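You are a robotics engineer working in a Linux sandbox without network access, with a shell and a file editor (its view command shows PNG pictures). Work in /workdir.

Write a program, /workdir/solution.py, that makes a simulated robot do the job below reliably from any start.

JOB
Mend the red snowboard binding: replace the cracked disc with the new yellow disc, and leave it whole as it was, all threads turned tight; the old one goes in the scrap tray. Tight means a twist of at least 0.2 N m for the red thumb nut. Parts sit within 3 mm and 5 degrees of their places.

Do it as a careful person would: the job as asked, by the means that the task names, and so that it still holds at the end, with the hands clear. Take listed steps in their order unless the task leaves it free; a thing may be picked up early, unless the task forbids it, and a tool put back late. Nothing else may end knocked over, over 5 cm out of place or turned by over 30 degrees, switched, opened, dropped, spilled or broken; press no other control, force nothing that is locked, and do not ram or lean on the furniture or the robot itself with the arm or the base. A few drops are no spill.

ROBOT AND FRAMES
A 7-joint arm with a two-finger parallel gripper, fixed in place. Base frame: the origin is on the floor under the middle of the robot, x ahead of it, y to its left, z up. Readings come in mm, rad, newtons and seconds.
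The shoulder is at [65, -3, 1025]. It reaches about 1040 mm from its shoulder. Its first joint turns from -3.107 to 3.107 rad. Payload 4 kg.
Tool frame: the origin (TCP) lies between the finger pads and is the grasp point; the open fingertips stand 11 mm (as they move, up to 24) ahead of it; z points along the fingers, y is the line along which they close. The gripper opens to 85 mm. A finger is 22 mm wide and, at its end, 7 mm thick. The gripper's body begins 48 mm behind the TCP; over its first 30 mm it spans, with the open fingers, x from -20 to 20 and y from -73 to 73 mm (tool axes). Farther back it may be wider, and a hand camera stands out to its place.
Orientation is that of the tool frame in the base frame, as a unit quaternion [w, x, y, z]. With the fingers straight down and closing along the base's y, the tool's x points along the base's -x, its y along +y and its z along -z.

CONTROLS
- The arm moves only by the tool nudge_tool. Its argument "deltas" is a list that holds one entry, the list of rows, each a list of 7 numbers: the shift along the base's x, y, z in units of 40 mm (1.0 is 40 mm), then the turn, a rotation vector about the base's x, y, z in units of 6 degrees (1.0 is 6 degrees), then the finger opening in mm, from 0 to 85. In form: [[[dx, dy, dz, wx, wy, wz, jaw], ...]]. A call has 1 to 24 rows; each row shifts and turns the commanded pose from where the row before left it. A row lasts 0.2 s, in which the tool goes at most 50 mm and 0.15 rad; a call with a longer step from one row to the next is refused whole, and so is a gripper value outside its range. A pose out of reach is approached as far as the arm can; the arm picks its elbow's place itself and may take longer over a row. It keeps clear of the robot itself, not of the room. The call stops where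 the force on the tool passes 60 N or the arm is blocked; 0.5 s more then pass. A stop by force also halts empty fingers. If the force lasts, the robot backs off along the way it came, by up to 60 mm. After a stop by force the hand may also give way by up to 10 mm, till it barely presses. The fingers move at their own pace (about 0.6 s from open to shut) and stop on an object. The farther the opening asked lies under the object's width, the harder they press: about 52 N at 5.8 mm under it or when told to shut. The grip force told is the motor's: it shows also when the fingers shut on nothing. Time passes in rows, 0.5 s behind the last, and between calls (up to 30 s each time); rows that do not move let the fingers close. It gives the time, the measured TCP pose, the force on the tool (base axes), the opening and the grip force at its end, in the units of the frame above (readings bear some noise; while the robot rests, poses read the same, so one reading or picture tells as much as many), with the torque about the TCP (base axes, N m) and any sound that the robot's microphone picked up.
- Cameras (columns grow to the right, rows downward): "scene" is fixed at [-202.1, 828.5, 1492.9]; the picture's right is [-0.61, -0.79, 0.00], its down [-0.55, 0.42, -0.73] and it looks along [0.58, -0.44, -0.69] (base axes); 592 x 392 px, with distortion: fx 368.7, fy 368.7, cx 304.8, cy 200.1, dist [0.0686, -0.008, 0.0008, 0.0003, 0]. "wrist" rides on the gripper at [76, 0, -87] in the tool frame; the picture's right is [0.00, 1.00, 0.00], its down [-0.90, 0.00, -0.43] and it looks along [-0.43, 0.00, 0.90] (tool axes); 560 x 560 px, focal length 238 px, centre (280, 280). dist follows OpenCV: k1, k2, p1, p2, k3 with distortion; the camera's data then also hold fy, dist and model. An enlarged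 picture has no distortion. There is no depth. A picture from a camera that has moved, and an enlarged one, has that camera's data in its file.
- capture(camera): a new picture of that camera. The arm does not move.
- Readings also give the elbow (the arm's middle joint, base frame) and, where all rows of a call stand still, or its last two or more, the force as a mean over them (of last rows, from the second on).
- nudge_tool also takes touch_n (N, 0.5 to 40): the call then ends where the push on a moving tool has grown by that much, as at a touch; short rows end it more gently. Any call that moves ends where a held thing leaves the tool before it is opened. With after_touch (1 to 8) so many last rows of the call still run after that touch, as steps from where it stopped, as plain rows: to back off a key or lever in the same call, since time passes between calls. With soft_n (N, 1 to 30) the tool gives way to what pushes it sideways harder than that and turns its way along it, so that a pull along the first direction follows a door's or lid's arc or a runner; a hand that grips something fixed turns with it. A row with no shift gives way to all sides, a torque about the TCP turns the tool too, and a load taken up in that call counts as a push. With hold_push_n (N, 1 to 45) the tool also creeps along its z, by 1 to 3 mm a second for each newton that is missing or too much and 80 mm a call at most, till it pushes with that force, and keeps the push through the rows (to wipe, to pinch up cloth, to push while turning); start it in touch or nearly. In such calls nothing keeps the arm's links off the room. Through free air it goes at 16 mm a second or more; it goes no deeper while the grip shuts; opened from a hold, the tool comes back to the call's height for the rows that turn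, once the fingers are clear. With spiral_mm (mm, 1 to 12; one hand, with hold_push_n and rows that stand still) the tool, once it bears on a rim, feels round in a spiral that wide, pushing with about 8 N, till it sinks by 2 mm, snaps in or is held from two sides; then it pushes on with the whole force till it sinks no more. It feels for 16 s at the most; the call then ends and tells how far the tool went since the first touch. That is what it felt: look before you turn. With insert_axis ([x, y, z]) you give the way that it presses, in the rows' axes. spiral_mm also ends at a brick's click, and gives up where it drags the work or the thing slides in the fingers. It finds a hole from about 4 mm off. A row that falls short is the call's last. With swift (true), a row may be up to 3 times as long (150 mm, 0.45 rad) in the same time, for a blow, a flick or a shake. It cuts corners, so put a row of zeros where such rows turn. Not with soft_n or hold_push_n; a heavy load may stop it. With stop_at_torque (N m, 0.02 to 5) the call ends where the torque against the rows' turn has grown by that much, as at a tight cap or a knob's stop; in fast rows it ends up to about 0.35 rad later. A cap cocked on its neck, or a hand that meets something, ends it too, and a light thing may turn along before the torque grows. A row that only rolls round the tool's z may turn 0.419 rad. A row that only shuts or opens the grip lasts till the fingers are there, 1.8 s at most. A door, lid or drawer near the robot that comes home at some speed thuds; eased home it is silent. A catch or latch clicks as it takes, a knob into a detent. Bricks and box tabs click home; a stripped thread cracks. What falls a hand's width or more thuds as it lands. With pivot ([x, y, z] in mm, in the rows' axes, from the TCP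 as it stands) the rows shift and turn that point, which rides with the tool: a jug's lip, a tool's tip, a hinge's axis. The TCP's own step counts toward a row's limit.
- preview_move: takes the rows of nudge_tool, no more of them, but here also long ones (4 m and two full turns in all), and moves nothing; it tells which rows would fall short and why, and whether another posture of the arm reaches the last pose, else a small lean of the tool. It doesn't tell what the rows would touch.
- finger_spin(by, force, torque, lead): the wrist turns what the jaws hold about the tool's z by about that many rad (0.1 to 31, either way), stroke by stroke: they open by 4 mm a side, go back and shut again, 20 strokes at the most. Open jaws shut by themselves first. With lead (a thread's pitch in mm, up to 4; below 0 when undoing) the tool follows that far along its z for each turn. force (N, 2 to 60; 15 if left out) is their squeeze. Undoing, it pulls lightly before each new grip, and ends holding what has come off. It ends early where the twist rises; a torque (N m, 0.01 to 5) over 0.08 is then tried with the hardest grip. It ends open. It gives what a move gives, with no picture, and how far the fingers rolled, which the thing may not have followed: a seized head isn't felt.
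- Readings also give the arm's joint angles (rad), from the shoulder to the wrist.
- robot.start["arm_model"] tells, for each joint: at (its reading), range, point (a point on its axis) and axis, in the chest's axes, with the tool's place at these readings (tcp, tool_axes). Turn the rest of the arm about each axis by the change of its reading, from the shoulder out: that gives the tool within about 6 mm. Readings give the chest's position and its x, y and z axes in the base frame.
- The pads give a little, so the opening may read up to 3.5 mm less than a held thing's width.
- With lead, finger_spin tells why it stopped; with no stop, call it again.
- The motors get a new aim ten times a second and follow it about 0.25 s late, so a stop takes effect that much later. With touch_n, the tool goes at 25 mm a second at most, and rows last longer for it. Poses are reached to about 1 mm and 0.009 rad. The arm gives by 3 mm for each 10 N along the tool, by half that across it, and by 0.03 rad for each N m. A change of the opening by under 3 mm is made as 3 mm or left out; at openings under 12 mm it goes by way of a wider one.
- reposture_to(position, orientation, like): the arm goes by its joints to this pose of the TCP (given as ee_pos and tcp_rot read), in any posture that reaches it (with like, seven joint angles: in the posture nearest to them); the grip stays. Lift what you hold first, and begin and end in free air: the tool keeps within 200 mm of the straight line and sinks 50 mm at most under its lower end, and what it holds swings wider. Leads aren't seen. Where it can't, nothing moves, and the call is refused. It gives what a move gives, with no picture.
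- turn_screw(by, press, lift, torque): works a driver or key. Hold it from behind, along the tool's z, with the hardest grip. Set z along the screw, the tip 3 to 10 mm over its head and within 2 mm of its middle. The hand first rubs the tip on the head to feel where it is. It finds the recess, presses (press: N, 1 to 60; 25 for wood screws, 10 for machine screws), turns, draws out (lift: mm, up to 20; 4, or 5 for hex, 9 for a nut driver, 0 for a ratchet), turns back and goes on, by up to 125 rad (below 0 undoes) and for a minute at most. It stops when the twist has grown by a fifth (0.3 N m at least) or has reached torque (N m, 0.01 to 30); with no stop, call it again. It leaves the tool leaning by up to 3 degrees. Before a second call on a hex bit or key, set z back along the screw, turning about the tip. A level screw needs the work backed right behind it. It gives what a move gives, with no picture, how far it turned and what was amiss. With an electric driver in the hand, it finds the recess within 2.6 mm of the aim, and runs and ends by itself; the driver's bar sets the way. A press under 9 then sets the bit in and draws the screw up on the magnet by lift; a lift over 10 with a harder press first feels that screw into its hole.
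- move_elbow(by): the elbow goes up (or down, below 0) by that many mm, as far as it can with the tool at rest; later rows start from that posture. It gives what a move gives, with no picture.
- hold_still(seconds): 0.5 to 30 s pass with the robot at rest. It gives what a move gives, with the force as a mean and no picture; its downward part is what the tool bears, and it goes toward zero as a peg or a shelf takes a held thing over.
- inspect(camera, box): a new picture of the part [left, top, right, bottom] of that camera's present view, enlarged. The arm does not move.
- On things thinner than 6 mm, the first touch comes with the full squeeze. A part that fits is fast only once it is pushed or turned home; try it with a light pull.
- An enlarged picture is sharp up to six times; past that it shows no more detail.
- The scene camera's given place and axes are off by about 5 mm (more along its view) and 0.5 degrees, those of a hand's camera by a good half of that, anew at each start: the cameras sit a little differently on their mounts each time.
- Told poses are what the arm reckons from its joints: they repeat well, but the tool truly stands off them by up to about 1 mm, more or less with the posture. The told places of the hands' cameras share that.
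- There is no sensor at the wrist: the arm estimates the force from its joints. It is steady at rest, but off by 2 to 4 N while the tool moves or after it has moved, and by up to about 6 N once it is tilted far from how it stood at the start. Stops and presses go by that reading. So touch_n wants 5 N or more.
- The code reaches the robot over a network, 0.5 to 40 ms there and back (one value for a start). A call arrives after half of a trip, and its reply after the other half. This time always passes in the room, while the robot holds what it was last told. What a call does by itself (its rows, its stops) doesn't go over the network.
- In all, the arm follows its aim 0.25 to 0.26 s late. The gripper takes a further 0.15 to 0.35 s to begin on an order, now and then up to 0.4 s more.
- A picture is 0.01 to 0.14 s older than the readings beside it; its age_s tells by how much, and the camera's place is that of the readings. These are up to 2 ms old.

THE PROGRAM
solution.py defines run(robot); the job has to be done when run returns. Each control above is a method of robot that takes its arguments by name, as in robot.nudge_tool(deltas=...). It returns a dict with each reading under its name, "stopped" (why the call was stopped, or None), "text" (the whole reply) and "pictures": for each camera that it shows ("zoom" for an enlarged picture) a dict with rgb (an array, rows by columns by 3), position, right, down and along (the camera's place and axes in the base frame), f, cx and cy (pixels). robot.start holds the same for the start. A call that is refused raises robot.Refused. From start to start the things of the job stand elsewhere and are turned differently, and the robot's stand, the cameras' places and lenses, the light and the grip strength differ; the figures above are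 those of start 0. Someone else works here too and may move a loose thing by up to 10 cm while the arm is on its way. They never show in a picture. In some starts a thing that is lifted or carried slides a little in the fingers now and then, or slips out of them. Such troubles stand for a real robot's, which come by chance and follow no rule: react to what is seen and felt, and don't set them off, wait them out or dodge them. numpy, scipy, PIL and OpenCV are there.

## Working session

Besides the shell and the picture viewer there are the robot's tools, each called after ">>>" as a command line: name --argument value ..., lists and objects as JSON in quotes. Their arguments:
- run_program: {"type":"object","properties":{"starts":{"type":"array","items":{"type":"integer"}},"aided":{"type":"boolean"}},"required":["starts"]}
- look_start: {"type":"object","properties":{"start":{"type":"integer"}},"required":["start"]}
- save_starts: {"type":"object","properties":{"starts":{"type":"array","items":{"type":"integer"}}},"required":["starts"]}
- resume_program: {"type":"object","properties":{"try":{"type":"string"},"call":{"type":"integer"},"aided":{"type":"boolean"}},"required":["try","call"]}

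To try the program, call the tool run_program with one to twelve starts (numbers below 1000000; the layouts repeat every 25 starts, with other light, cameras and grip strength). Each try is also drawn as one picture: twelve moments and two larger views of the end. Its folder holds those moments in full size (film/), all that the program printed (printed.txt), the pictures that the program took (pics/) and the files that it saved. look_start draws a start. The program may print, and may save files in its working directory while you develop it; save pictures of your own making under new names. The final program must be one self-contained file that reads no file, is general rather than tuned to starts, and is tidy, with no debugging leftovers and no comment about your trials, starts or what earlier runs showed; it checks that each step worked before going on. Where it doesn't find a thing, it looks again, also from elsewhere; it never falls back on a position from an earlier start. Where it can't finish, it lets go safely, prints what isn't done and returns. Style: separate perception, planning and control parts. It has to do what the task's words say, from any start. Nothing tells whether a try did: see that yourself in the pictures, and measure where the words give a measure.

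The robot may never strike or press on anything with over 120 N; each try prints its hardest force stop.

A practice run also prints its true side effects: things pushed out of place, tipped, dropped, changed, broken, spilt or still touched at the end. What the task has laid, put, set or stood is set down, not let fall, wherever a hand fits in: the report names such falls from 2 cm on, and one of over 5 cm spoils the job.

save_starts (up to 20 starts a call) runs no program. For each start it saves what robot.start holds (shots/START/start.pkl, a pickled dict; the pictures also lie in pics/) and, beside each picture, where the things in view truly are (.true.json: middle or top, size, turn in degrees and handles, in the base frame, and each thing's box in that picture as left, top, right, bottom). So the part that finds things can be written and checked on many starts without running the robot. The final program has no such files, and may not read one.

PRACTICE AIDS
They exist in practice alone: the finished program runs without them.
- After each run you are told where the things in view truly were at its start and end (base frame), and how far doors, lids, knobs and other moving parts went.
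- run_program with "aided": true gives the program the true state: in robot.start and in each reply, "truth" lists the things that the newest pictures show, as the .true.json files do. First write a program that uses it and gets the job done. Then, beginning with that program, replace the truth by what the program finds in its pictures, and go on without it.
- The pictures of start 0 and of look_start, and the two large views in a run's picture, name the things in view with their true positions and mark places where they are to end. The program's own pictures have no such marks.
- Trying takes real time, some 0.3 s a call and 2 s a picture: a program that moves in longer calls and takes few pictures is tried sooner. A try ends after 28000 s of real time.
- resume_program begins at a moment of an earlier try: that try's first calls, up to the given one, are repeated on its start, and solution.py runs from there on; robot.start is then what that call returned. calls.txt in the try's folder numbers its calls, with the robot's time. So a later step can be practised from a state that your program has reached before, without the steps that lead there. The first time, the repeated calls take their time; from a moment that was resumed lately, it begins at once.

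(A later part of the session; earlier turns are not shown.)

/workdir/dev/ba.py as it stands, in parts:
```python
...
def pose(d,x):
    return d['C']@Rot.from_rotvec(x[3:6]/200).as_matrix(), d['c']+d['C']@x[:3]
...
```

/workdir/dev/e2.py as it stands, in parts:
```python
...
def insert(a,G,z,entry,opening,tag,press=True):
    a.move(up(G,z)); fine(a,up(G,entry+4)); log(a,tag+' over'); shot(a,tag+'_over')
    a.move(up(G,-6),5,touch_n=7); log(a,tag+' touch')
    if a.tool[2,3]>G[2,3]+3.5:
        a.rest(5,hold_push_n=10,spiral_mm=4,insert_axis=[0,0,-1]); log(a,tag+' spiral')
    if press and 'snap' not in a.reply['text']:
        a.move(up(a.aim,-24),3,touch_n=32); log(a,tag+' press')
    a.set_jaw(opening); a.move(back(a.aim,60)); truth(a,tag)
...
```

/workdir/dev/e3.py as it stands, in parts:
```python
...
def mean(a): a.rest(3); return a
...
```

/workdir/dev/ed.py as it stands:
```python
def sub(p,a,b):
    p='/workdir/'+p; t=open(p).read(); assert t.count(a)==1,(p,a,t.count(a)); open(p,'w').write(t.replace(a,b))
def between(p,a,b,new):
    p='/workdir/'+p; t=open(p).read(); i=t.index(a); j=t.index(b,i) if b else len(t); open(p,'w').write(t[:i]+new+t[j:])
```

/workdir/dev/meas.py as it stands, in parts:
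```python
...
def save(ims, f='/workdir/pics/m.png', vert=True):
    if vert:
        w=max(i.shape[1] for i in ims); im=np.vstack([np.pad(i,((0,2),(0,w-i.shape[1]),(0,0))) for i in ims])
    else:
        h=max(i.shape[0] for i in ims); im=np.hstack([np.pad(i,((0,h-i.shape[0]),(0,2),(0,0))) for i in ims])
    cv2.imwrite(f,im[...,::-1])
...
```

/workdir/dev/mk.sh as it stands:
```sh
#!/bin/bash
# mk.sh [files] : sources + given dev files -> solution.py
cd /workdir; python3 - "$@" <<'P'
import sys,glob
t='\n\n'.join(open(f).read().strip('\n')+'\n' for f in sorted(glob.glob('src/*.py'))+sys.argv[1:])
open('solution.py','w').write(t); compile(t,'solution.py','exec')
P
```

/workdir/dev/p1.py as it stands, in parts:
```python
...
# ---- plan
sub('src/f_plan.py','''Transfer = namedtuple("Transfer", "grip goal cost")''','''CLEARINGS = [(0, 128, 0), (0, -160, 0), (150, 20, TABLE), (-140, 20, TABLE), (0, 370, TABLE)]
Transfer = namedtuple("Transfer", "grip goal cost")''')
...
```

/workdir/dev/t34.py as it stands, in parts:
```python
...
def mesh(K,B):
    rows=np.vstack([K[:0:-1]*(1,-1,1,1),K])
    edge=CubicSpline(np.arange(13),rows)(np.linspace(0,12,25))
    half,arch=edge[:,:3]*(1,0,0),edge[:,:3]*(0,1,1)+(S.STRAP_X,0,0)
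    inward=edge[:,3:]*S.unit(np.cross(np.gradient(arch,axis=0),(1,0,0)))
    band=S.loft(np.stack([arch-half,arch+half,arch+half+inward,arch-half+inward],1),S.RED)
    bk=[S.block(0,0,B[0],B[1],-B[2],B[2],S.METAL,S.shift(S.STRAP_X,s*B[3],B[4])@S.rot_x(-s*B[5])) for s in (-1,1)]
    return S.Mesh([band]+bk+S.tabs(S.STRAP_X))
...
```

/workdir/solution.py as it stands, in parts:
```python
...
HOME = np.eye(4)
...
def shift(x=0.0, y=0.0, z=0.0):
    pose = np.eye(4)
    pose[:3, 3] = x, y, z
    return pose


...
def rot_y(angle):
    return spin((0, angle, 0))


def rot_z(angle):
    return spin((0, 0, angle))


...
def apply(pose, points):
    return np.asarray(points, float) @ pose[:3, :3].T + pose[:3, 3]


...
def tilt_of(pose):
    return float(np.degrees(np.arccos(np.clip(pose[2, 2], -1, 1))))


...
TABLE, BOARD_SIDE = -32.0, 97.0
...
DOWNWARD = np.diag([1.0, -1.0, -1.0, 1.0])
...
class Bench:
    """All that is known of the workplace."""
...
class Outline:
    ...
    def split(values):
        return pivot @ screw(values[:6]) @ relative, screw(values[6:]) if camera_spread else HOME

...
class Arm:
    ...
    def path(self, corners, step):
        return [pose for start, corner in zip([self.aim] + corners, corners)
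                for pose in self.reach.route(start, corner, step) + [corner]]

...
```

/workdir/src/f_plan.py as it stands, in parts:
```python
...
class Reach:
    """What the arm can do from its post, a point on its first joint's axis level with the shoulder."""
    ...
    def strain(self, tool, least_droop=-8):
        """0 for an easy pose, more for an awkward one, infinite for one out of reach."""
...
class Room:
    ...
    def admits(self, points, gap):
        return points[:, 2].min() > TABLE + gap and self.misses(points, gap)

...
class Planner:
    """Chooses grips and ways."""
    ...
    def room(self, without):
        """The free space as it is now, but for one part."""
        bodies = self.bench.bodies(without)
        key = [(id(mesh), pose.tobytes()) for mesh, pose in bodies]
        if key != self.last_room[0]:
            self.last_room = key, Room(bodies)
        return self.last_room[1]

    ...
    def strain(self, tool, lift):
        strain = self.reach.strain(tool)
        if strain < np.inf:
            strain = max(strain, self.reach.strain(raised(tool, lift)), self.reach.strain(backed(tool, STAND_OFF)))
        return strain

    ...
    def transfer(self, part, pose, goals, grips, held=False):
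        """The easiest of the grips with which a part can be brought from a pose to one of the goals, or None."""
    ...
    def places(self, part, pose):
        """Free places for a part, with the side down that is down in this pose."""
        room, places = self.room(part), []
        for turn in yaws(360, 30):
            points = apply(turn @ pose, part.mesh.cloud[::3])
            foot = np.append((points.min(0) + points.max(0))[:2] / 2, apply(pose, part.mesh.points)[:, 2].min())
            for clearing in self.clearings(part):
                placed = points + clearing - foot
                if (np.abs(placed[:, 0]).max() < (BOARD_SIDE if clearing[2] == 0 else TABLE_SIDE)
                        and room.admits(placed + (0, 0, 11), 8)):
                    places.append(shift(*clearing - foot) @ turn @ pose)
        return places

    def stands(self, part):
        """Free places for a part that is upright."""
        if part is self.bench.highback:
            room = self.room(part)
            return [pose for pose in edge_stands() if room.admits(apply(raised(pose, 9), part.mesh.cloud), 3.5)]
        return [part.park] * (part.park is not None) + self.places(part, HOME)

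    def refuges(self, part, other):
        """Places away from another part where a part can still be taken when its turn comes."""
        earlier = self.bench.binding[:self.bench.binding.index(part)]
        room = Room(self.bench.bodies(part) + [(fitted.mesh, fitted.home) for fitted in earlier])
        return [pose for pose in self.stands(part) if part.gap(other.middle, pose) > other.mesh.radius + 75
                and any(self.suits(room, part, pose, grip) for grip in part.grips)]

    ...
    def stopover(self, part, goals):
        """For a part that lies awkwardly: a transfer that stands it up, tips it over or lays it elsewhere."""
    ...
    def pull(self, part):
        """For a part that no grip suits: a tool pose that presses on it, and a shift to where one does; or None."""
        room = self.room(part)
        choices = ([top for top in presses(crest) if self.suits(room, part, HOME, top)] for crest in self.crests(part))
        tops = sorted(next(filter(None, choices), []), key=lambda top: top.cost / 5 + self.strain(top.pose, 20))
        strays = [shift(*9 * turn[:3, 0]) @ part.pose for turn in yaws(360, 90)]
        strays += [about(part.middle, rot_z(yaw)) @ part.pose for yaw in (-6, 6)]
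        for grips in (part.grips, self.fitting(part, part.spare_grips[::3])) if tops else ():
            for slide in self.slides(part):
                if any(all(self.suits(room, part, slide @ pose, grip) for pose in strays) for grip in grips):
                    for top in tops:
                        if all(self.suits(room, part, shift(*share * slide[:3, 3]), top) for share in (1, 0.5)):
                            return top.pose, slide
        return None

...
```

```bash
cd /workdir && python3 - <<'E'
import sys; sys.path.insert(0,'dev')
from ed import sub
sub('src/f_plan.py','''        tops = sorted(next(filter(None, choices), []), key=lambda top: top.cost / 5 + self.strain(top.pose, 20))
''','''        tops = max(choices, key=lambda choice: min(len(choice), 12), default=[])
        tops.sort(key=lambda top: top.cost / 5 + self.strain(top.pose, 20))
''')
sub('src/f_plan.py','''        """Free places for a part, with the side down that is down in this pose."""''','''        """Places that are free from above for a part, with the side down that is down in this pose."""''')
sub('src/f_plan.py','''                        and room.admits(placed + (0, 0, 11), 8)):
''','''                        and room.admits(placed + (0, 0, 11), 8)
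                        and all(room.admits(placed + (0, 0, height), 15) for height in (55, 80, 105))):
''')
E
dev/mk.sh; awk 'length>120' solution.py | wc -l
cat > /tmp/t246.py <<'E'
import sys,time; sys.path.insert(0,'/workdir')
from solution import *
np.set_printoptions(suppress=True)
b=Bench(); r=Reach(np.array([0-515,0.4-80,1025-772.])); P=Planner(b,r)
for p in (b.strap,b.highback,b.footbed,*b.nuts): p.pose=p.park; p.fast=False
b.tray.pose=shift(-75,400,TABLE); b.old_disc.pose=shift(-75,400,TABLE+3.5); b.old_disc.fast=False
d=b.new_disc; d.fast=False
for x,y,a in ((83,273,49),(30,305,0),(83,273,130)):
    d.pose=shift(x,y,TABLE)@rot_z(a)
    t=time.time(); pl=P.pull(d)
    print((x,y,a),None if pl is None else ('tcp',pl[0][:3,3].round(),'tilt',round(tilt_of(pl[0]@DOWNWARD)),'slide',pl[1][:3,3].round()), round(time.time()-t,1),flush=True)
    if pl:
        d.pose=pl[1]@d.pose; print('  then takeable:', P.transfer(d,d.pose,[HOME,rot_z(180)],d.grips) is not None,flush=True)
E
cat > /tmp/t249.py <<'E'
import sys,json,time,importlib.util; sys.path.insert(0,'/workdir')
import numpy as np
np.set_printoptions(suppress=True)
def mod(p):
    sp=importlib.util.spec_from_file_location('m',p); m=importlib.util.module_from_spec(sp); sp.loader.exec_module(m); return m
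for name in ('/workdir/bak/solution_041_clean.py','/workdir/solution.py'):
    S=mod(name)
    b=S.Bench(); r=S.Reach(np.array([-614,70,253.])); P=S.Planner(b,r)
    for p in (b.strap,b.highback,b.footbed,*b.nuts): p.pose=p.park; p.fast=False
    b.tray.pose=S.shift(0,376,S.TABLE)@S.rot_z(171); b.old_disc.pose=S.shift(0,376,S.TABLE+3.5); b.old_disc.fast=False
    b.new_disc.pose=S.HOME
    print(name[-22:],'places: lying strap',len(P.places(b.strap,S.rot_y(-90))),'standing',len(P.stands(b.strap)),'nut',len(P.stands(b.nuts[0])),'footbed',len(P.stands(b.footbed)),'disc',len(P.stands(b.new_disc)),'refuges',len(P.refuges(b.strap,b.nuts[0])),flush=True)
s=b.strap; pose=S.rot_z(35)@S.rot_y(-90); pts=S.apply(pose,s.mesh.points)
s.pose=S.shift(40-pts[:,0].mean(),-145-pts[:,1].mean(),-pts[:,2].min())@pose
t=time.time(); away=P.refuges(s,b.nuts[0]); tr=P.stopover(s,away)
print('stopover',None if tr is None else (S.apply(tr.goal,s.mesh.middle).round(),round(S.tilt_of(tr.goal))),round(time.time()-t),flush=True)
E
timeout 50 python3 /tmp/t246.py > /tmp/o1 2>&1 & timeout 50 python3 /tmp/t249.py > /tmp/o2 2>&1; wait; cat /tmp/o1 /tmp/o2
```

```text
0
(83, 273, 49) ('tcp', array([ 91., 297.,  11.]), 'tilt', 10, 'slide', array([29.,  8.,  0.])) 9.1
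  then takeable: True
(30, 305, 0) ('tcp', array([ 35., 315.,  10.]), 'tilt', 0, 'slide', array([35., 20.,  0.])) 9.5
  then takeable: True
(83, 273, 130) ('tcp', array([ 82., 298.,  11.]), 'tilt', 10, 'slide', array([20.,  0.,  0.])) 5.2
  then takeable: True
/solution_041_clean.py places: lying strap 3 standing 22 nut 85 footbed 3 disc 0 refuges 9
/workdir/solution.py places: lying strap 1 standing 20 nut 73 footbed 3 disc 0 refuges 7
stopover (array([   3., -159.,   22.]), 90) 9
```

```bash
cd /workdir && dev/mk.sh && cp solution.py bak/solution_043_clean.py && cp -r src bak/src_043 && diff bak/solution_041_clean.py solution.py; ls -d runs/*start{250,253,255,258,260,262,265,268,271,274} 2>/dev/null | wc -l
```

```text
1268c1268
<         """Free places for a part, with the side down that is down in this pose."""
---
>         """Places that are free from above for a part, with the side down that is down in this pose."""
1276c1276,1277
<                         and room.admits(placed + (0, 0, 11), 8)):
---
>                         and room.admits(placed + (0, 0, 11), 8)
>                         and all(room.admits(placed + (0, 0, height), 15) for height in (55, 80, 105))):
1333a1335,1344
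>     def crests(self, part):
>         """Spots on top of a part that have nothing over them, the high and central ones first."""
>         room, itself, chosen = self.room(part), Room([(part.mesh, part.pose)]), []
>         cells = itself.cells(itself.points)
>         points = itself.points[itself.points[:, 2] > np.maximum(itself.skyline(10), room.heights)[cells] - 1]
>         for _, point in ranked([length((point - part.middle)[:2]) - 3 * point[2] for point in points], points):
>             if len(chosen) < 16 and all(length(point - other) > 8 for other in chosen):
>                 chosen.append(point)
>         return chosen
> 
1336,1338c1347,1349
<         room, points = self.room(part), apply(part.pose, part.mesh.cloud)
<         crest = min(points[points[:, 2] > points[:, 2].max() - 1], key=lambda point: length((point - part.middle)[:2]))
<         tops = [top for top in presses(crest) if self.suits(room, part, HOME, top)]
---
>         room = self.room(part)
>         choices = ([top for top in presses(crest) if self.suits(room, part, HOME, top)] for crest in self.crests(part))
>         tops = max(choices, key=lambda choice: min(len(choice), 12), default=[])
0
```

>>> run_program --starts '[246,249,250,253,255,258,260,262,265,268,271,274]'

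```text
start 246: the program ran to its end; ended at 922 s after 644 calls; force stops 0; side effects: none; picture: runs/043_start246/film.png
truly, at the start (base frame, mm): red baseplate middle [519.0, 80.0, 788.0], turned -90.0 degrees; yellow disc middle [596.0, 450.0, 748.0], turned -34.0 degrees; red-striped footbed middle [520.0, 80.0, 792.0], turned -90.0 degrees; red highback middle [583.0, 80.0, 849.0], turned -90.0 degrees; red strap middle [480.0, 80.0, 829.0], turned -90.0 degrees; cracked disc middle [515.0, 80.0, 781.0], turned -90.0 degrees; bind scrap top [440.0, 480.0, 744.0], turned -90.0 degrees
truly, at the end (base frame, mm): red baseplate middle [519.0, 80.0, 788.0], turned -90.0 degrees; yellow disc middle [515.0, 80.0, 781.0], turned -90.0 degrees; red-striped footbed middle [519.0, 80.0, 792.0], turned -90.0 degrees; red highback middle [583.0, 80.0, 849.0], turned -90.0 degrees; red strap middle [480.0, 80.0, 829.0], turned -90.0 degrees; cracked disc middle [441.0, 480.0, 752.0], turned -30.0 degrees; bind scrap top [440.0, 480.0, 744.0], turned -90.0 degrees; blue strap middle [480.0, -240.0, 829.0], turned -90.0 degrees; blue highback middle [583.0, -240.0, 849.0], turned -90.0 degrees; blue-striped footbed middle [519.0, -240.0, 792.0], turned -90.0 degrees; leaflet middle [842.0, 124.0, 873.0], turned -70.0 degrees; blue baseplate middle [519.0, -240.0, 788.0], turned -90.0 degrees; green disc middle [515.0, -240.0, 781.0], turned -90.0 degrees
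The binding is mended and the cracked disc lies in the scrap tray.

start 249: the program ran to its end; ended at 999 s after 656 calls; force stops 0; side effects: none; picture: runs/043_start249/film.png
truly, at the start (base frame, mm): red baseplate middle [487.0, 388.0, 788.0], turned -45.0 degrees; yellow disc middle [352.0, 792.0, 748.0], turned -45.0 degrees; red-striped footbed middle [487.0, 389.0, 792.0], turned -45.0 degrees; red highback middle [532.0, 434.0, 849.0], turned -45.0 degrees; red strap middle [460.0, 361.0, 829.0], turned -45.0 degrees; cracked disc middle [484.0, 385.0, 781.0], turned -45.0 degrees; bind scrap top [218.0, 652.0, 744.0], turned 126.0 degrees
truly, at the end (base frame, mm): red baseplate middle [487.0, 388.0, 788.0], turned -45.0 degrees; yellow disc middle [484.0, 385.0, 781.0], turned -45.0 degrees; red-striped footbed middle [487.0, 389.0, 792.0], turned -45.0 degrees; red highback middle [533.0, 434.0, 849.0], turned -45.0 degrees; red strap middle [460.0, 361.0, 829.0], turned -45.0 degrees; cracked disc middle [218.0, 654.0, 752.0], turned -23.0 degrees; blue strap middle [686.0, 134.0, 829.0], turned -45.0 degrees; blue highback middle [759.0, 207.0, 849.0], turned -45.0 degrees; blue-striped footbed middle [714.0, 162.0, 792.0], turned -45.0 degrees; blue baseplate middle [713.0, 162.0, 788.0], turned -45.0 degrees; green disc middle [711.0, 159.0, 781.0], turned -45.0 degrees; leaflet middle [755.0, 669.0, 873.0], turned -38.0 degrees; scrap tray middle [218.0, 652.0, 752.0], turned 126.0 degrees
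The binding is mended and the cracked disc lies in the scrap tray.

start 250: the program ran to its end; ended at 1586 s after 833 calls; force stops 0; side effects: none; picture: runs/043_start250/film.png
truly, at the start (base frame, mm): red baseplate middle [452.0, 353.0, 788.0], turned -45.0 degrees; yellow disc middle [465.0, 607.0, 748.0], turned -120.0 degrees; red-striped footbed middle [452.0, 353.0, 792.0], turned -45.0 degrees; red highback middle [497.0, 398.0, 849.0], turned -45.0 degrees; red strap middle [424.0, 325.0, 829.0], turned -45.0 degrees; cracked disc middle [449.0, 350.0, 781.0], turned -45.0 degrees; bind scrap top [113.0, 580.0, 744.0], turned -45.0 degrees; scrap tray middle [113.0, 580.0, 752.0], turned -45.0 degrees
truly, at the end (base frame, mm): red baseplate middle [452.0, 353.0, 788.0], turned -45.0 degrees; yellow disc middle [448.0, 351.0, 781.0], turned 135.0 degrees; red thumb nut middle [577.0, 219.0, 777.0], turned 44.0 degrees; red thumb nut middle [532.0, 266.0, 777.0], turned 46.0 degrees; red-striped footbed middle [357.0, 448.0, 786.0], turned -45.0 degrees; red highback middle [503.0, 177.0, 815.0], turned -45.0 degrees; red strap middle [563.0, 240.0, 788.0], turned 145.0 degrees; cracked disc middle [112.0, 580.0, 752.0], turned -15.0 degrees; bind scrap top [113.0, 580.0, 744.0], turned -45.0 degrees; blue strap middle [651.0, 99.0, 829.0], turned -45.0 degrees; blue highback middle [723.0, 172.0, 849.0], turned -45.0 degrees; blue-striped footbed middle [678.0, 127.0, 792.0], turned -45.0 degrees; blue baseplate middle [678.0, 127.0, 788.0], turned -45.0 degrees; green disc middle [675.0, 124.0, 781.0], turned -45.0 degrees
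Stopped: the strap could not be brought to its place. Not done: tighten a thumb nut; tighten a thumb nut; see how the baseplate lies; click the footbed home; click the highback home; click the strap home; check the mended binding.

start 253: the program ran to its end; ended at 963 s after 711 calls; force stops 0; side effects: none; picture: runs/043_start253/film.png
truly, at the start (base frame, mm): red baseplate middle [519.0, 80.0, 788.0], turned -90.0 degrees; yellow disc middle [631.0, 568.0, 748.0], turned -154.0 degrees; red-striped footbed middle [520.0, 80.0, 792.0], turned -90.0 degrees; red highback middle [583.0, 80.0, 849.0], turned -90.0 degrees; red strap middle [480.0, 80.0, 829.0], turned -90.0 degrees; cracked disc middle [515.0, 80.0, 781.0], turned -90.0 degrees; bind scrap top [440.0, 480.0, 744.0], turned -90.0 degrees; blue strap middle [480.0, -240.0, 829.0], turned -90.0 degrees; blue highback middle [583.0, -240.0, 849.0], turned -90.0 degrees; blue-striped footbed middle [519.0, -240.0, 792.0], turned -90.0 degrees; green disc middle [515.0, -240.0, 781.0], turned -90.0 degrees; blue baseplate middle [519.0, -240.0, 788.0], turned -90.0 degrees
truly, at the end (base frame, mm): red baseplate middle [519.0, 80.0, 788.0], turned -90.0 degrees; yellow disc middle [515.0, 80.0, 781.0], turned -89.0 degrees; red-striped footbed middle [520.0, 80.0, 792.0], turned -90.0 degrees; red highback middle [583.0, 80.0, 849.0], turned -90.0 degrees; red strap middle [480.0, 80.0, 829.0], turned -90.0 degrees; cracked disc middle [441.0, 480.0, 752.0], turned -30.0 degrees; bind scrap top [440.0, 480.0, 744.0], turned -90.0 degrees; blue strap middle [480.0, -240.0, 829.0], turned -90.0 degrees; blue highback middle [583.0, -240.0, 849.0], turned -90.0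 degrees; blue-striped footbed middle [519.0, -240.0, 792.0], turned -90.0 degrees; blue baseplate middle [519.0, -240.0, 788.0], turned -90.0 degrees; green disc middle [515.0, -240.0, 781.0], turned -90.0 degrees; leaflet middle [857.0, 276.0, 873.0], turned -88.0 degrees
The binding is mended and the cracked disc lies in the scrap tray.

start 255: the program ran to its end; ended at 987 s after 703 calls; force stops 0; side effects: none; picture: runs/043_start255/film.png
truly, at the start (base frame, mm): red baseplate middle [381.0, 494.0, 788.0], turned -45.0 degrees; yellow disc middle [213.0, 836.0, 748.0], turned 109.0 degrees; red-striped footbed middle [381.0, 495.0, 792.0], turned -45.0 degrees; red highback middle [426.0, 540.0, 849.0], turned -45.0 degrees; red strap middle [353.0, 467.0, 829.0], turned -45.0 degrees; cracked disc middle [378.0, 492.0, 781.0], turned -45.0 degrees; bind scrap top [42.0, 721.0, 744.0], turned -45.0 degrees
truly, at the end (base frame, mm): red baseplate middle [381.0, 494.0, 788.0], turned -45.0 degrees; yellow disc middle [378.0, 491.0, 781.0], turned 135.0 degrees; red-striped footbed middle [381.0, 495.0, 792.0], turned -45.0 degrees; red highback middle [426.0, 540.0, 849.0], turned -45.0 degrees; red strap middle [353.0, 467.0, 829.0], turned -45.0 degrees; cracked disc middle [40.0, 722.0, 752.0], turned 15.0 degrees; bind scrap top [42.0, 721.0, 744.0], turned -45.0 degrees; blue strap middle [580.0, 241.0, 829.0], turned -45.0 degrees; blue highback middle [653.0, 313.0, 849.0], turned -45.0 degrees; blue-striped footbed middle [608.0, 268.0, 792.0], turned -45.0 degrees; blue baseplate middle [607.0, 268.0, 788.0], turned -45.0 degrees; green disc middle [605.0, 265.0, 781.0], turned -45.0 degrees; leaflet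 middle [492.0, 891.0, 873.0], turned -50.0 degrees
The binding is mended and the cracked disc lies in the scrap tray.

start 258: the program ran to its end; ended at 958 s after 671 calls; force stops 0; side effects: none; picture: runs/043_start258/film.png
truly, at the start (base frame, mm): red baseplate middle [452.0, 424.0, 788.0], turned -45.0 degrees; yellow disc middle [266.0, 786.0, 748.0], turned 152.0 degrees; red-striped footbed middle [452.0, 424.0, 792.0], turned -45.0 degrees; red highback middle [497.0, 469.0, 849.0], turned -45.0 degrees; red strap middle [424.0, 396.0, 829.0], turned -45.0 degrees; cracked disc middle [449.0, 421.0, 781.0], turned -45.0 degrees; bind scrap top [113.0, 651.0, 744.0], turned -45.0 degrees; blue strap middle [651.0, 170.0, 829.0], turned -45.0 degrees
truly, at the end (base frame, mm): red baseplate middle [452.0, 424.0, 788.0], turned -45.0 degrees; yellow disc middle [448.0, 420.0, 781.0], turned 135.0 degrees; red-striped footbed middle [452.0, 424.0, 792.0], turned -45.0 degrees; red highback middle [497.0, 469.0, 849.0], turned -45.0 degrees; red strap middle [424.0, 396.0, 829.0], turned -45.0 degrees; cracked disc middle [112.0, 651.0, 752.0], turned -15.0 degrees; bind scrap top [113.0, 651.0, 744.0], turned -45.0 degrees; blue strap middle [651.0, 170.0, 829.0], turned -45.0 degrees; blue highback middle [723.0, 243.0, 849.0], turned -45.0 degrees; blue-striped footbed middle [678.0, 198.0, 792.0], turned -45.0 degrees; blue baseplate middle [678.0, 197.0, 788.0], turned -45.0 degrees; green disc middle [675.0, 194.0, 781.0], turned -45.0 degrees; leaflet middle [704.0, 682.0, 873.0], turned -33.0 degrees
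The binding is mended and the cracked disc lies in the scrap tray.

start 260: the program ran to its end; ended at 1018 s after 670 calls; force stops 0; side effects: none; picture: runs/043_start260/film.png
truly, at the start (base frame, mm): red baseplate middle [416.0, 459.0, 788.0], turned -45.0 degrees; yellow disc middle [306.0, 799.0, 748.0], turned -36.0 degrees; red-striped footbed middle [417.0, 459.0, 792.0], turned -45.0 degrees; red highback middle [462.0, 504.0, 849.0], turned -45.0 degrees; red strap middle [389.0, 431.0, 829.0], turned -45.0 degrees; cracked disc middle [414.0, 456.0, 781.0], turned -45.0 degrees; bind scrap top [78.0, 686.0, 744.0], turned -45.0 degrees
truly, at the end (base frame, mm): red baseplate middle [416.0, 459.0, 788.0], turned -45.0 degrees; yellow disc middle [413.0, 456.0, 781.0], turned -45.0 degrees; red-striped footbed middle [416.0, 459.0, 792.0], turned -45.0 degrees; red highback middle [462.0, 504.0, 849.0], turned -45.0 degrees; red strap middle [389.0, 432.0, 829.0], turned -45.0 degrees; cracked disc middle [77.0, 686.0, 752.0], turned -15.0 degrees; bind scrap top [78.0, 686.0, 744.0], turned -45.0 degrees; blue strap middle [615.0, 205.0, 829.0], turned -45.0 degrees; blue highback middle [688.0, 278.0, 849.0], turned -45.0 degrees; blue-striped footbed middle [643.0, 233.0, 792.0], turned -45.0 degrees; blue baseplate middle [643.0, 233.0, 788.0], turned -45.0 degrees; green disc middle [640.0, 230.0, 781.0], turned -45.0 degrees; leaflet middle [680.0, 729.0, 873.0], turned -36.0 degrees
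The binding is mended and the cracked disc lies in the scrap tray.

start 262: the program ran to its end; ended at 972 s after 676 calls; force stops 0; side effects: none; picture: runs/043_start262/film.png
truly, at the start (base frame, mm): red baseplate middle [416.0, 459.0, 788.0], turned -45.0 degrees; yellow disc middle [202.0, 873.0, 748.0], turned -110.0 degrees; red-striped footbed middle [417.0, 459.0, 792.0], turned -45.0 degrees; red highback middle [462.0, 504.0, 849.0], turned -45.0 degrees; red strap middle [389.0, 431.0, 829.0], turned -45.0 degrees; cracked disc middle [414.0, 456.0, 781.0], turned -45.0 degrees; bind scrap top [78.0, 686.0, 744.0], turned -45.0 degrees
truly, at the end (base frame, mm): red baseplate middle [416.0, 459.0, 788.0], turned -45.0 degrees; yellow disc middle [414.0, 456.0, 781.0], turned -45.0 degrees; red-striped footbed middle [417.0, 459.0, 792.0], turned -45.0 degrees; red highback middle [462.0, 504.0, 849.0], turned -45.0 degrees; red strap middle [389.0, 431.0, 829.0], turned -45.0 degrees; cracked disc middle [77.0, 684.0, 752.0], turned -15.0 degrees; bind scrap top [78.0, 686.0, 744.0], turned -45.0 degrees; blue strap middle [615.0, 205.0, 829.0], turned -45.0 degrees; blue highback middle [688.0, 278.0, 849.0], turned -45.0 degrees; leaflet middle [525.0, 754.0, 873.0], turned -55.0 degrees; blue-striped footbed middle [643.0, 233.0, 792.0], turned -45.0 degrees; blue baseplate middle [643.0, 233.0, 788.0], turned -45.0 degrees; green disc middle [640.0, 230.0, 781.0], turned -45.0 degrees
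The binding is mended and the cracked disc lies in the scrap tray.

start 265: the program ran to its end; ended at 956 s after 670 calls; force stops 0; side effects: none; picture: runs/043_start265/film.png
truly, at the start (base frame, mm): red baseplate middle [416.0, 388.0, 788.0], turned -45.0 degrees; yellow disc middle [170.0, 725.0, 748.0], turned 151.0 degrees; red-striped footbed middle [417.0, 389.0, 792.0], turned -45.0 degrees; red highback middle [462.0, 434.0, 849.0], turned -45.0 degrees; red strap middle [389.0, 361.0, 829.0], turned -45.0 degrees; cracked disc middle [414.0, 385.0, 781.0], turned -45.0 degrees; bind scrap top [78.0, 615.0, 744.0], turned -45.0 degrees
truly, at the end (base frame, mm): red baseplate middle [416.0, 388.0, 788.0], turned -45.0 degrees; yellow disc middle [413.0, 385.0, 781.0], turned 135.0 degrees; red-striped footbed middle [417.0, 389.0, 792.0], turned -45.0 degrees; red highback middle [462.0, 434.0, 849.0], turned -45.0 degrees; red strap middle [389.0, 361.0, 829.0], turned -45.0 degrees; cracked disc middle [77.0, 615.0, 752.0], turned -15.0 degrees; bind scrap top [78.0, 615.0, 744.0], turned -45.0 degrees; blue strap middle [615.0, 134.0, 829.0], turned -45.0 degrees; blue highback middle [688.0, 207.0, 849.0], turned -45.0 degrees; blue-striped footbed middle [643.0, 162.0, 792.0], turned -45.0 degrees; leaflet middle [582.0, 666.0, 873.0], turned -41.0 degrees; blue baseplate middle [643.0, 162.0, 788.0], turned -45.0 degrees; green disc middle [640.0, 159.0, 781.0], turned -45.0 degrees; scrap tray middle [78.0, 615.0, 752.0], turned -45.0 degrees
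The binding is mended and the cracked disc lies in the scrap tray.

start 268: the program ran to its end; ended at 1020 s after 721 calls; force stops 0; side effects: none; picture: runs/043_start268/film.png
truly, at the start (base frame, mm): red baseplate middle [452.0, 494.0, 788.0], turned -45.0 degrees; yellow disc middle [264.0, 777.0, 748.0], turned 70.0 degrees; red-striped footbed middle [452.0, 495.0, 792.0], turned -45.0 degrees; red highback middle [497.0, 540.0, 849.0], turned -45.0 degrees; red strap middle [424.0, 467.0, 829.0], turned -45.0 degrees; cracked disc middle [449.0, 492.0, 781.0], turned -45.0 degrees; bind scrap top [113.0, 721.0, 744.0], turned -45.0 degrees
truly, at the end (base frame, mm): red baseplate middle [452.0, 494.0, 788.0], turned -45.0 degrees; yellow disc middle [449.0, 491.0, 781.0], turned 134.0 degrees; red-striped footbed middle [452.0, 495.0, 792.0], turned -45.0 degrees; red highback middle [497.0, 540.0, 849.0], turned -45.0 degrees; red strap middle [424.0, 467.0, 829.0], turned -45.0 degrees; cracked disc middle [113.0, 721.0, 752.0], turned -15.0 degrees; bind scrap top [113.0, 721.0, 744.0], turned -45.0 degrees; leaflet middle [612.0, 724.0, 873.0], turned -51.0 degrees; blue strap middle [650.0, 241.0, 829.0], turned -45.0 degrees; blue highback middle [723.0, 314.0, 849.0], turned -45.0 degrees; blue-striped footbed middle [678.0, 268.0, 792.0], turned -45.0 degrees; blue baseplate middle [678.0, 268.0, 788.0], turned -45.0 degrees; green disc middle [675.0, 265.0, 781.0], turned -45.0 degrees
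The binding is mended and the cracked disc lies in the scrap tray.

start 271: the program ran to its end; ended at 960 s after 683 calls; force stops 0; side effects: none; picture: runs/043_start271/film.png
truly, at the start (base frame, mm): red baseplate middle [519.0, 80.0, 788.0], turned -90.0 degrees; yellow disc middle [596.0, 450.0, 748.0], turned -34.0 degrees; red-striped footbed middle [520.0, 80.0, 792.0], turned -90.0 degrees; red highback middle [583.0, 80.0, 849.0], turned -90.0 degrees; red strap middle [480.0, 80.0, 829.0], turned -90.0 degrees; cracked disc middle [515.0, 80.0, 781.0], turned -90.0 degrees; bind scrap top [440.0, 480.0, 744.0], turned -90.0 degrees; blue strap middle [480.0, -240.0, 829.0], turned -90.0 degrees; blue highback middle [583.0, -240.0, 849.0], turned -90.0 degrees; blue-striped footbed middle [519.0, -240.0, 792.0], turned -90.0 degrees; green disc middle [515.0, -240.0, 781.0], turned -90.0 degrees; blue baseplate middle [519.0, -240.0, 788.0], turned -90.0 degrees
truly, at the end (base frame, mm): red baseplate middle [519.0, 80.0, 788.0], turned -90.0 degrees; yellow disc middle [515.0, 80.0, 781.0], turned -90.0 degrees; red-striped footbed middle [520.0, 80.0, 792.0], turned -90.0 degrees; red highback middle [583.0, 80.0, 849.0], turned -90.0 degrees; red strap middle [480.0, 80.0, 829.0], turned -90.0 degrees; cracked disc middle [441.0, 480.0, 752.0], turned -31.0 degrees; bind scrap top [440.0, 480.0, 744.0], turned -90.0 degrees; blue strap middle [480.0, -240.0, 829.0], turned -90.0 degrees; blue highback middle [583.0, -240.0, 849.0], turned -90.0 degrees; blue-striped footbed middle [519.0, -240.0, 792.0], turned -90.0 degrees; blue baseplate middle [519.0, -240.0, 788.0], turned -90.0 degrees; green disc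 middle [515.0, -240.0, 781.0], turned -90.0 degrees; leaflet middle [842.0, 124.0, 873.0], turned -70.0 degrees
The binding is mended and the cracked disc lies in the scrap tray.

start 274: the program ran to its end; ended at 1039 s after 750 calls; force stops 0; side effects: none; picture: runs/043_start274/film.png
truly, at the start (base frame, mm): red baseplate middle [487.0, 388.0, 788.0], turned -45.0 degrees; yellow disc middle [352.0, 792.0, 748.0], turned -45.0 degrees; red-striped footbed middle [487.0, 389.0, 792.0], turned -45.0 degrees; red highback middle [532.0, 434.0, 849.0], turned -45.0 degrees; red strap middle [460.0, 361.0, 829.0], turned -45.0 degrees; cracked disc middle [484.0, 385.0, 781.0], turned -45.0 degrees; bind scrap top [218.0, 652.0, 744.0], turned 126.0 degrees; scrap tray middle [218.0, 652.0, 752.0], turned 126.0 degrees
truly, at the end (base frame, mm): red baseplate middle [487.0, 388.0, 788.0], turned -45.0 degrees; yellow disc middle [483.0, 386.0, 781.0], turned -45.0 degrees; red-striped footbed middle [487.0, 389.0, 792.0], turned -45.0 degrees; red highback middle [532.0, 434.0, 849.0], turned -45.0 degrees; red strap middle [459.0, 361.0, 829.0], turned -45.0 degrees; cracked disc middle [219.0, 651.0, 752.0], turned -24.0 degrees; blue strap middle [686.0, 134.0, 829.0], turned -45.0 degrees; blue highback middle [759.0, 207.0, 849.0], turned -45.0 degrees; blue-striped footbed middle [714.0, 162.0, 792.0], turned -45.0 degrees; blue baseplate middle [713.0, 162.0, 788.0], turned -45.0 degrees; green disc middle [711.0, 159.0, 781.0], turned -45.0 degrees; leaflet middle [755.0, 669.0, 873.0], turned -38.0 degrees; scrap tray middle [218.0, 652.0, 752.0], turned 126.0 degrees
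The binding is mended and the cracked disc lies in the scrap tray.
```

```bash
cd /workdir && cmp solution.py bak/solution_043_clean.py && echo same && python3 - <<'E'
from PIL import Image, ImageDraw
import glob, json
S=[246,249,250,253,255,258,260,262,265,268,271,274]
W,H=330,220
im=Image.new('RGB',(W*6,H*4))
for i,s in enumerate(S):
    f=sorted(glob.glob(f'runs/043_start{s}/film/*.png'))
    for k,p in enumerate((f[0],f[-1])):
        a=Image.open(p).convert('RGB'); w,h=a.size
        a=a.crop((int(w*.2),0,w,int(h*.8))).resize((W,H))
        ImageDraw.Draw(a).text((4,4),f'{s} {"first" if k==0 else "last"}',fill=(255,255,0))
        im.paste(a,((i%3)*2*W+k*W,(i//3)*H))
im.save('/tmp/cards.png')
fs=sorted(glob.glob('runs/043_start250/pics/*.png'))
sel=[f for f in fs if int(f.split('/')[-1][:3])>=330][:40]
film=sorted(glob.glob('runs/043_start250/film/*.png'))[2:12]
im=Image.new('RGB',(200*10,200*5))
for i,f in enumerate(sel+film):
    a=Image.open(f).convert('RGB')
    if 'film' in f:
        w,h=a.size; a=a.crop((int(w*.42),int(h*.28),int(w*.7),int(h*.7)))
    a=a.resize((200,200),Image.LANCZOS)
    ImageDraw.Draw(a).text((2,2),f.split('/')[-1][:8],fill=(0,255,0))
    im.paste(a,((i%10)*200,(i//10)*200))
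im.save('/tmp/m250.png')
E
```

```text
same
```

View /tmp/cards.png

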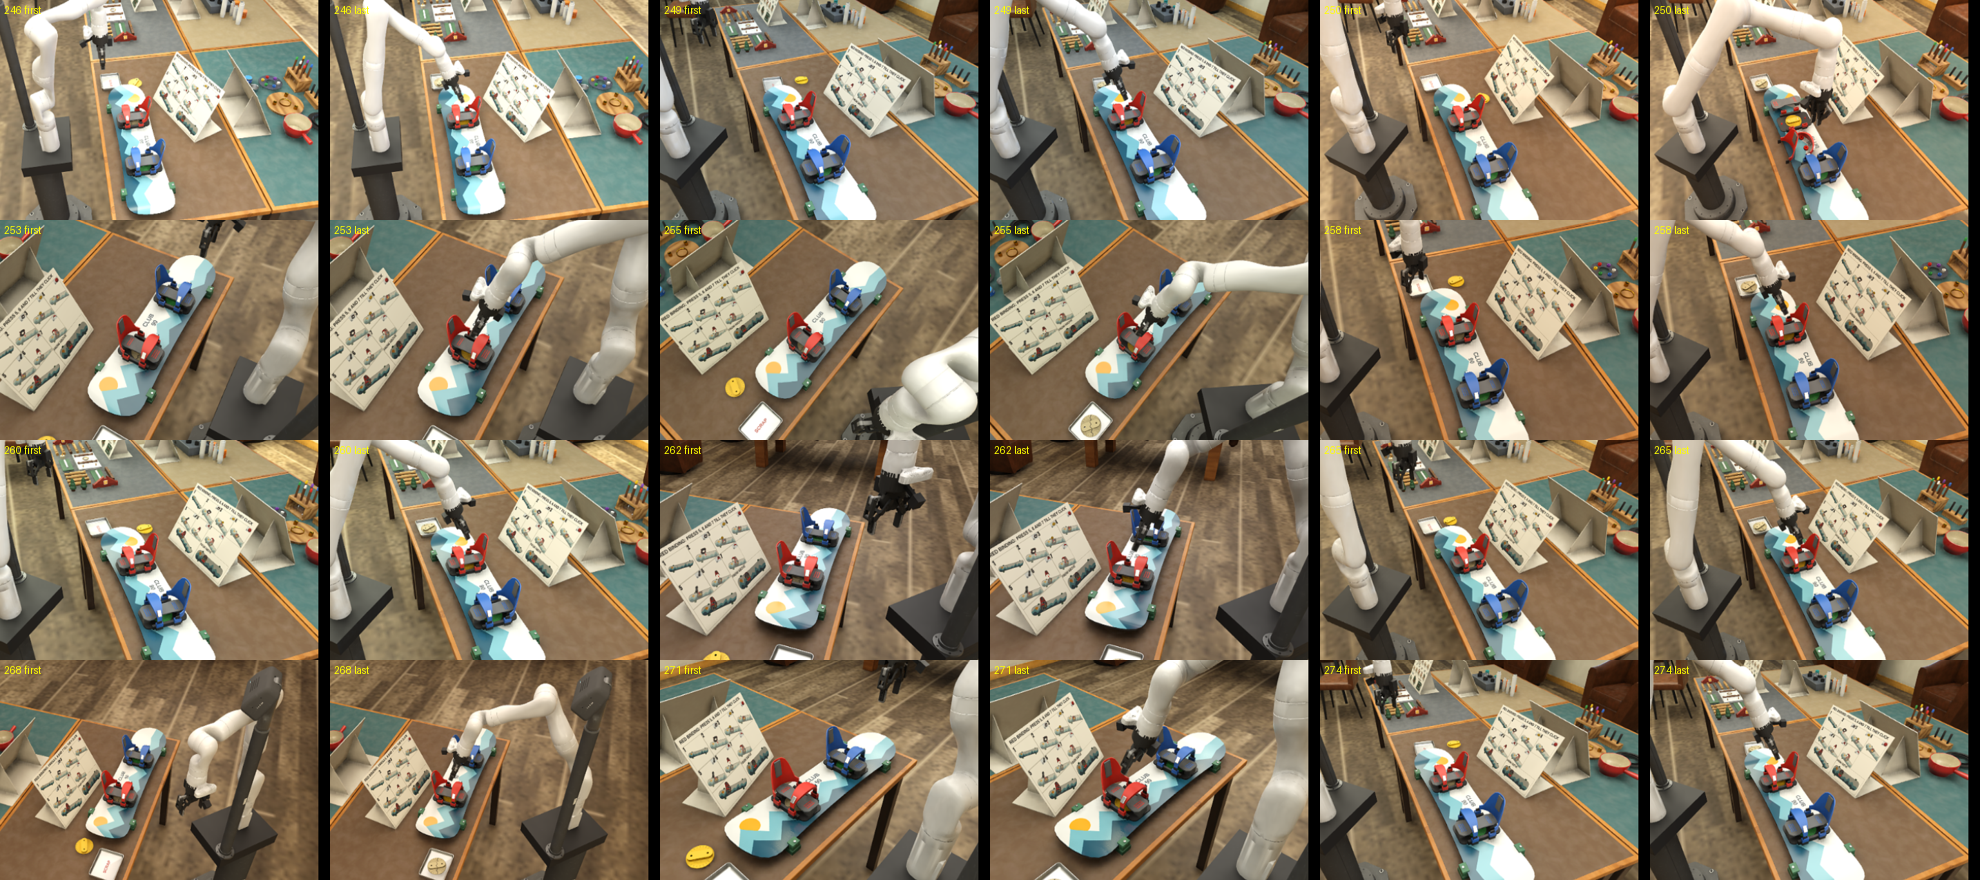

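View /tmp/m250.png

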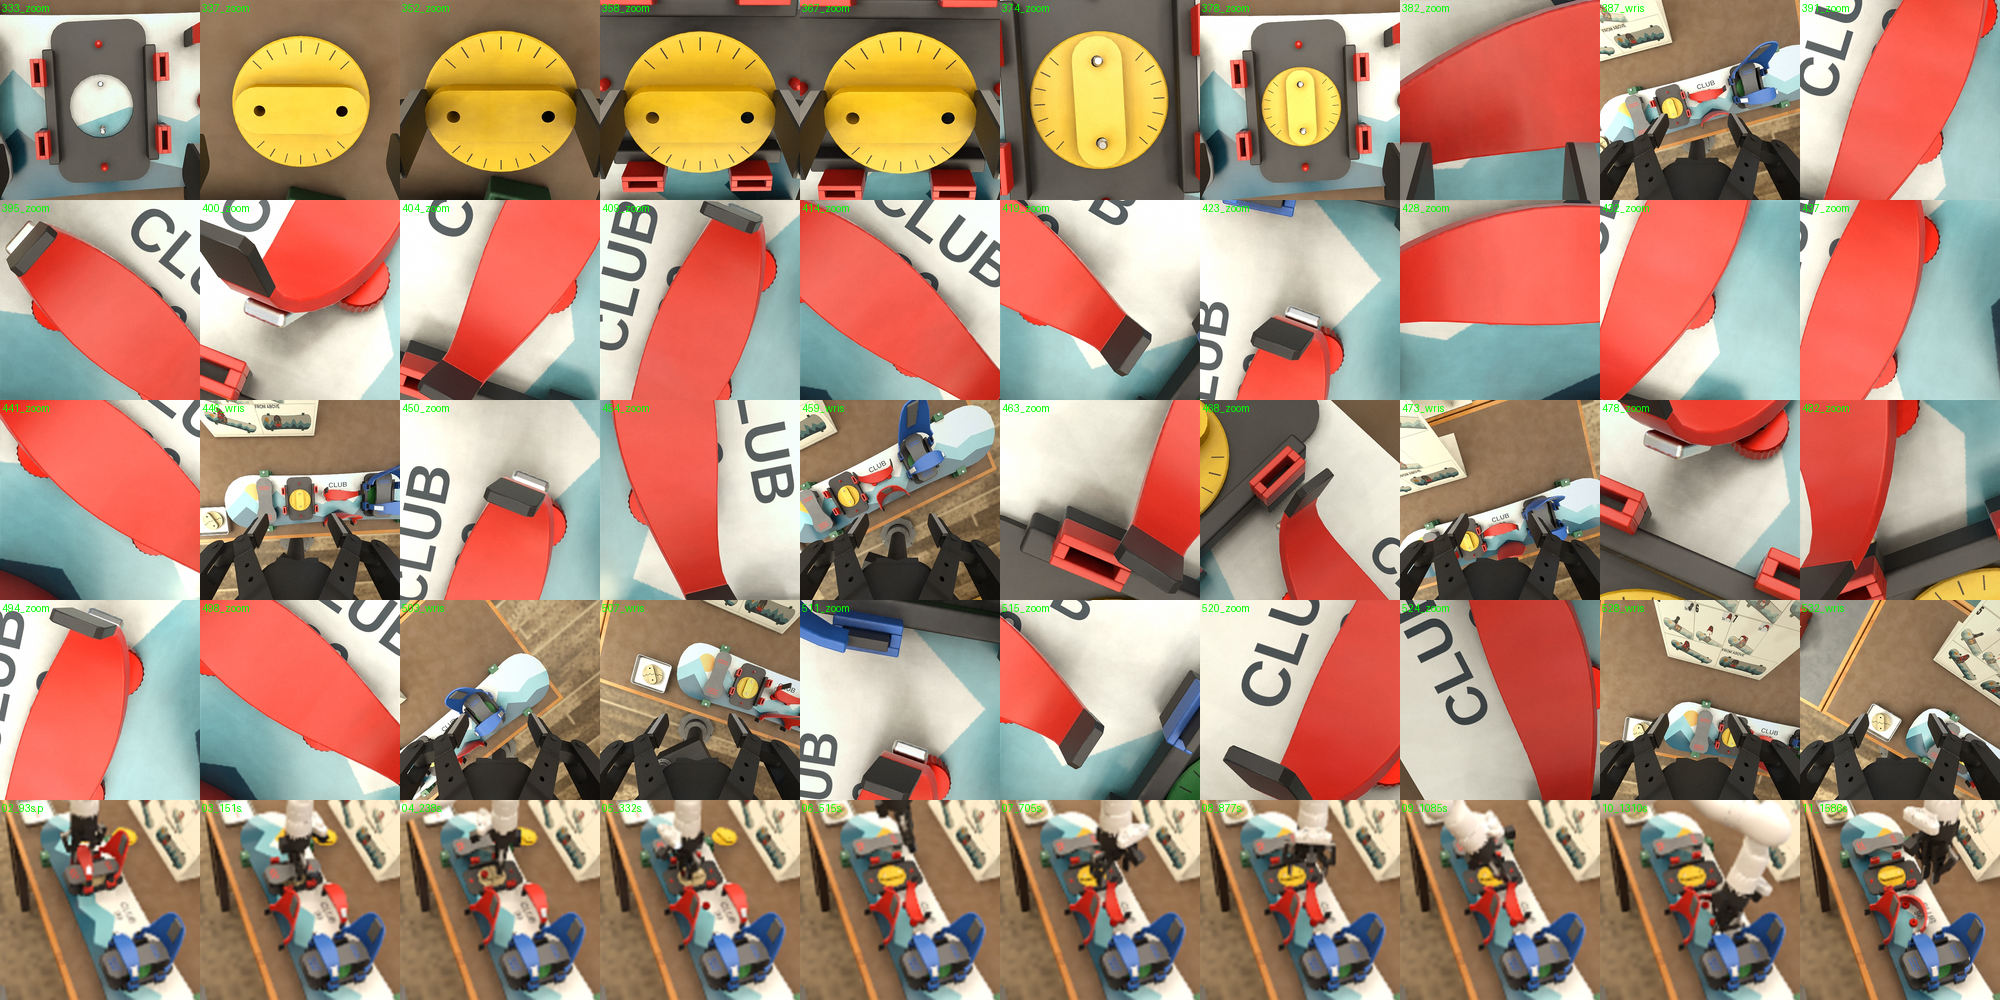

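```bash
cd /workdir && for s in 246 249 253 255 258 260 262 265 268 271 274; do echo -n "$s: pics $(ls runs/043_start$s/pics/*.png | wc -l); wide looks at "; awk '$4=="capture" && $2>85 {printf "%d ", $2}' runs/043_start$s/calls.txt; echo; done; grep -n -E "open\(|pickle|truth|import " solution.py; cmp solution.py runs/043_start274/solution.py && echo "solution.py is the tested one"
```

```text
246: pics 77; wide looks at 
249: pics 78; wide looks at 
253: pics 82; wide looks at 
255: pics 81; wide looks at 
258: pics 78; wide looks at 
260: pics 80; wide looks at 
262: pics 80; wide looks at 
265: pics 78; wide looks at 
268: pics 83; wide looks at 
271: pics 85; wide looks at 785 
274: pics 85; wide looks at 467 
7:from collections import namedtuple
8:from contextlib import suppress
9:from functools import cached_property, lru_cache, partial
11:import cv2
12:import numpy as np
13:from scipy.interpolate import CubicSpline
14:from scipy.spatial import cKDTree
15:from scipy.spatial.transform import Rotation
solution.py is the tested one
```

```bash
cd /workdir && python3 - <<'E'
from PIL import Image, ImageDraw
import glob
im=Image.new('RGB',(240*8,480))
for r,s in enumerate((271,274)):
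    fs=sorted(glob.glob(f'runs/043_start{s}/pics/*.png'))
    k=max(i for i,f in enumerate(fs) if 'wrist' in f)
    for c,f in enumerate(fs[k-4:k+4]):
        a=Image.open(f).convert('RGB').resize((240,240)); ImageDraw.Draw(a).text((2,2),f'{s} '+f.split('/')[-1][:8],fill=(0,255,0))
        im.paste(a,(c*240,r*240))
im.save('/tmp/s.png')
E
```

```text
(no output)
```

View /tmp/s.png

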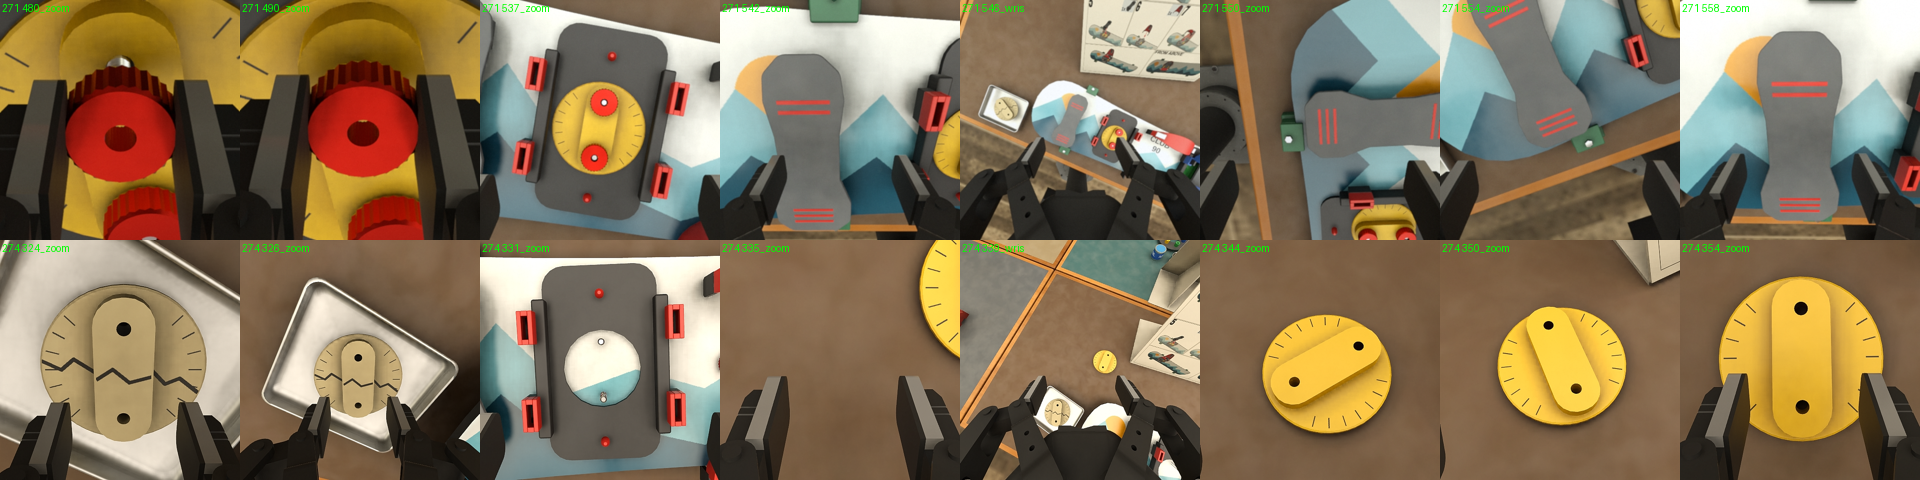

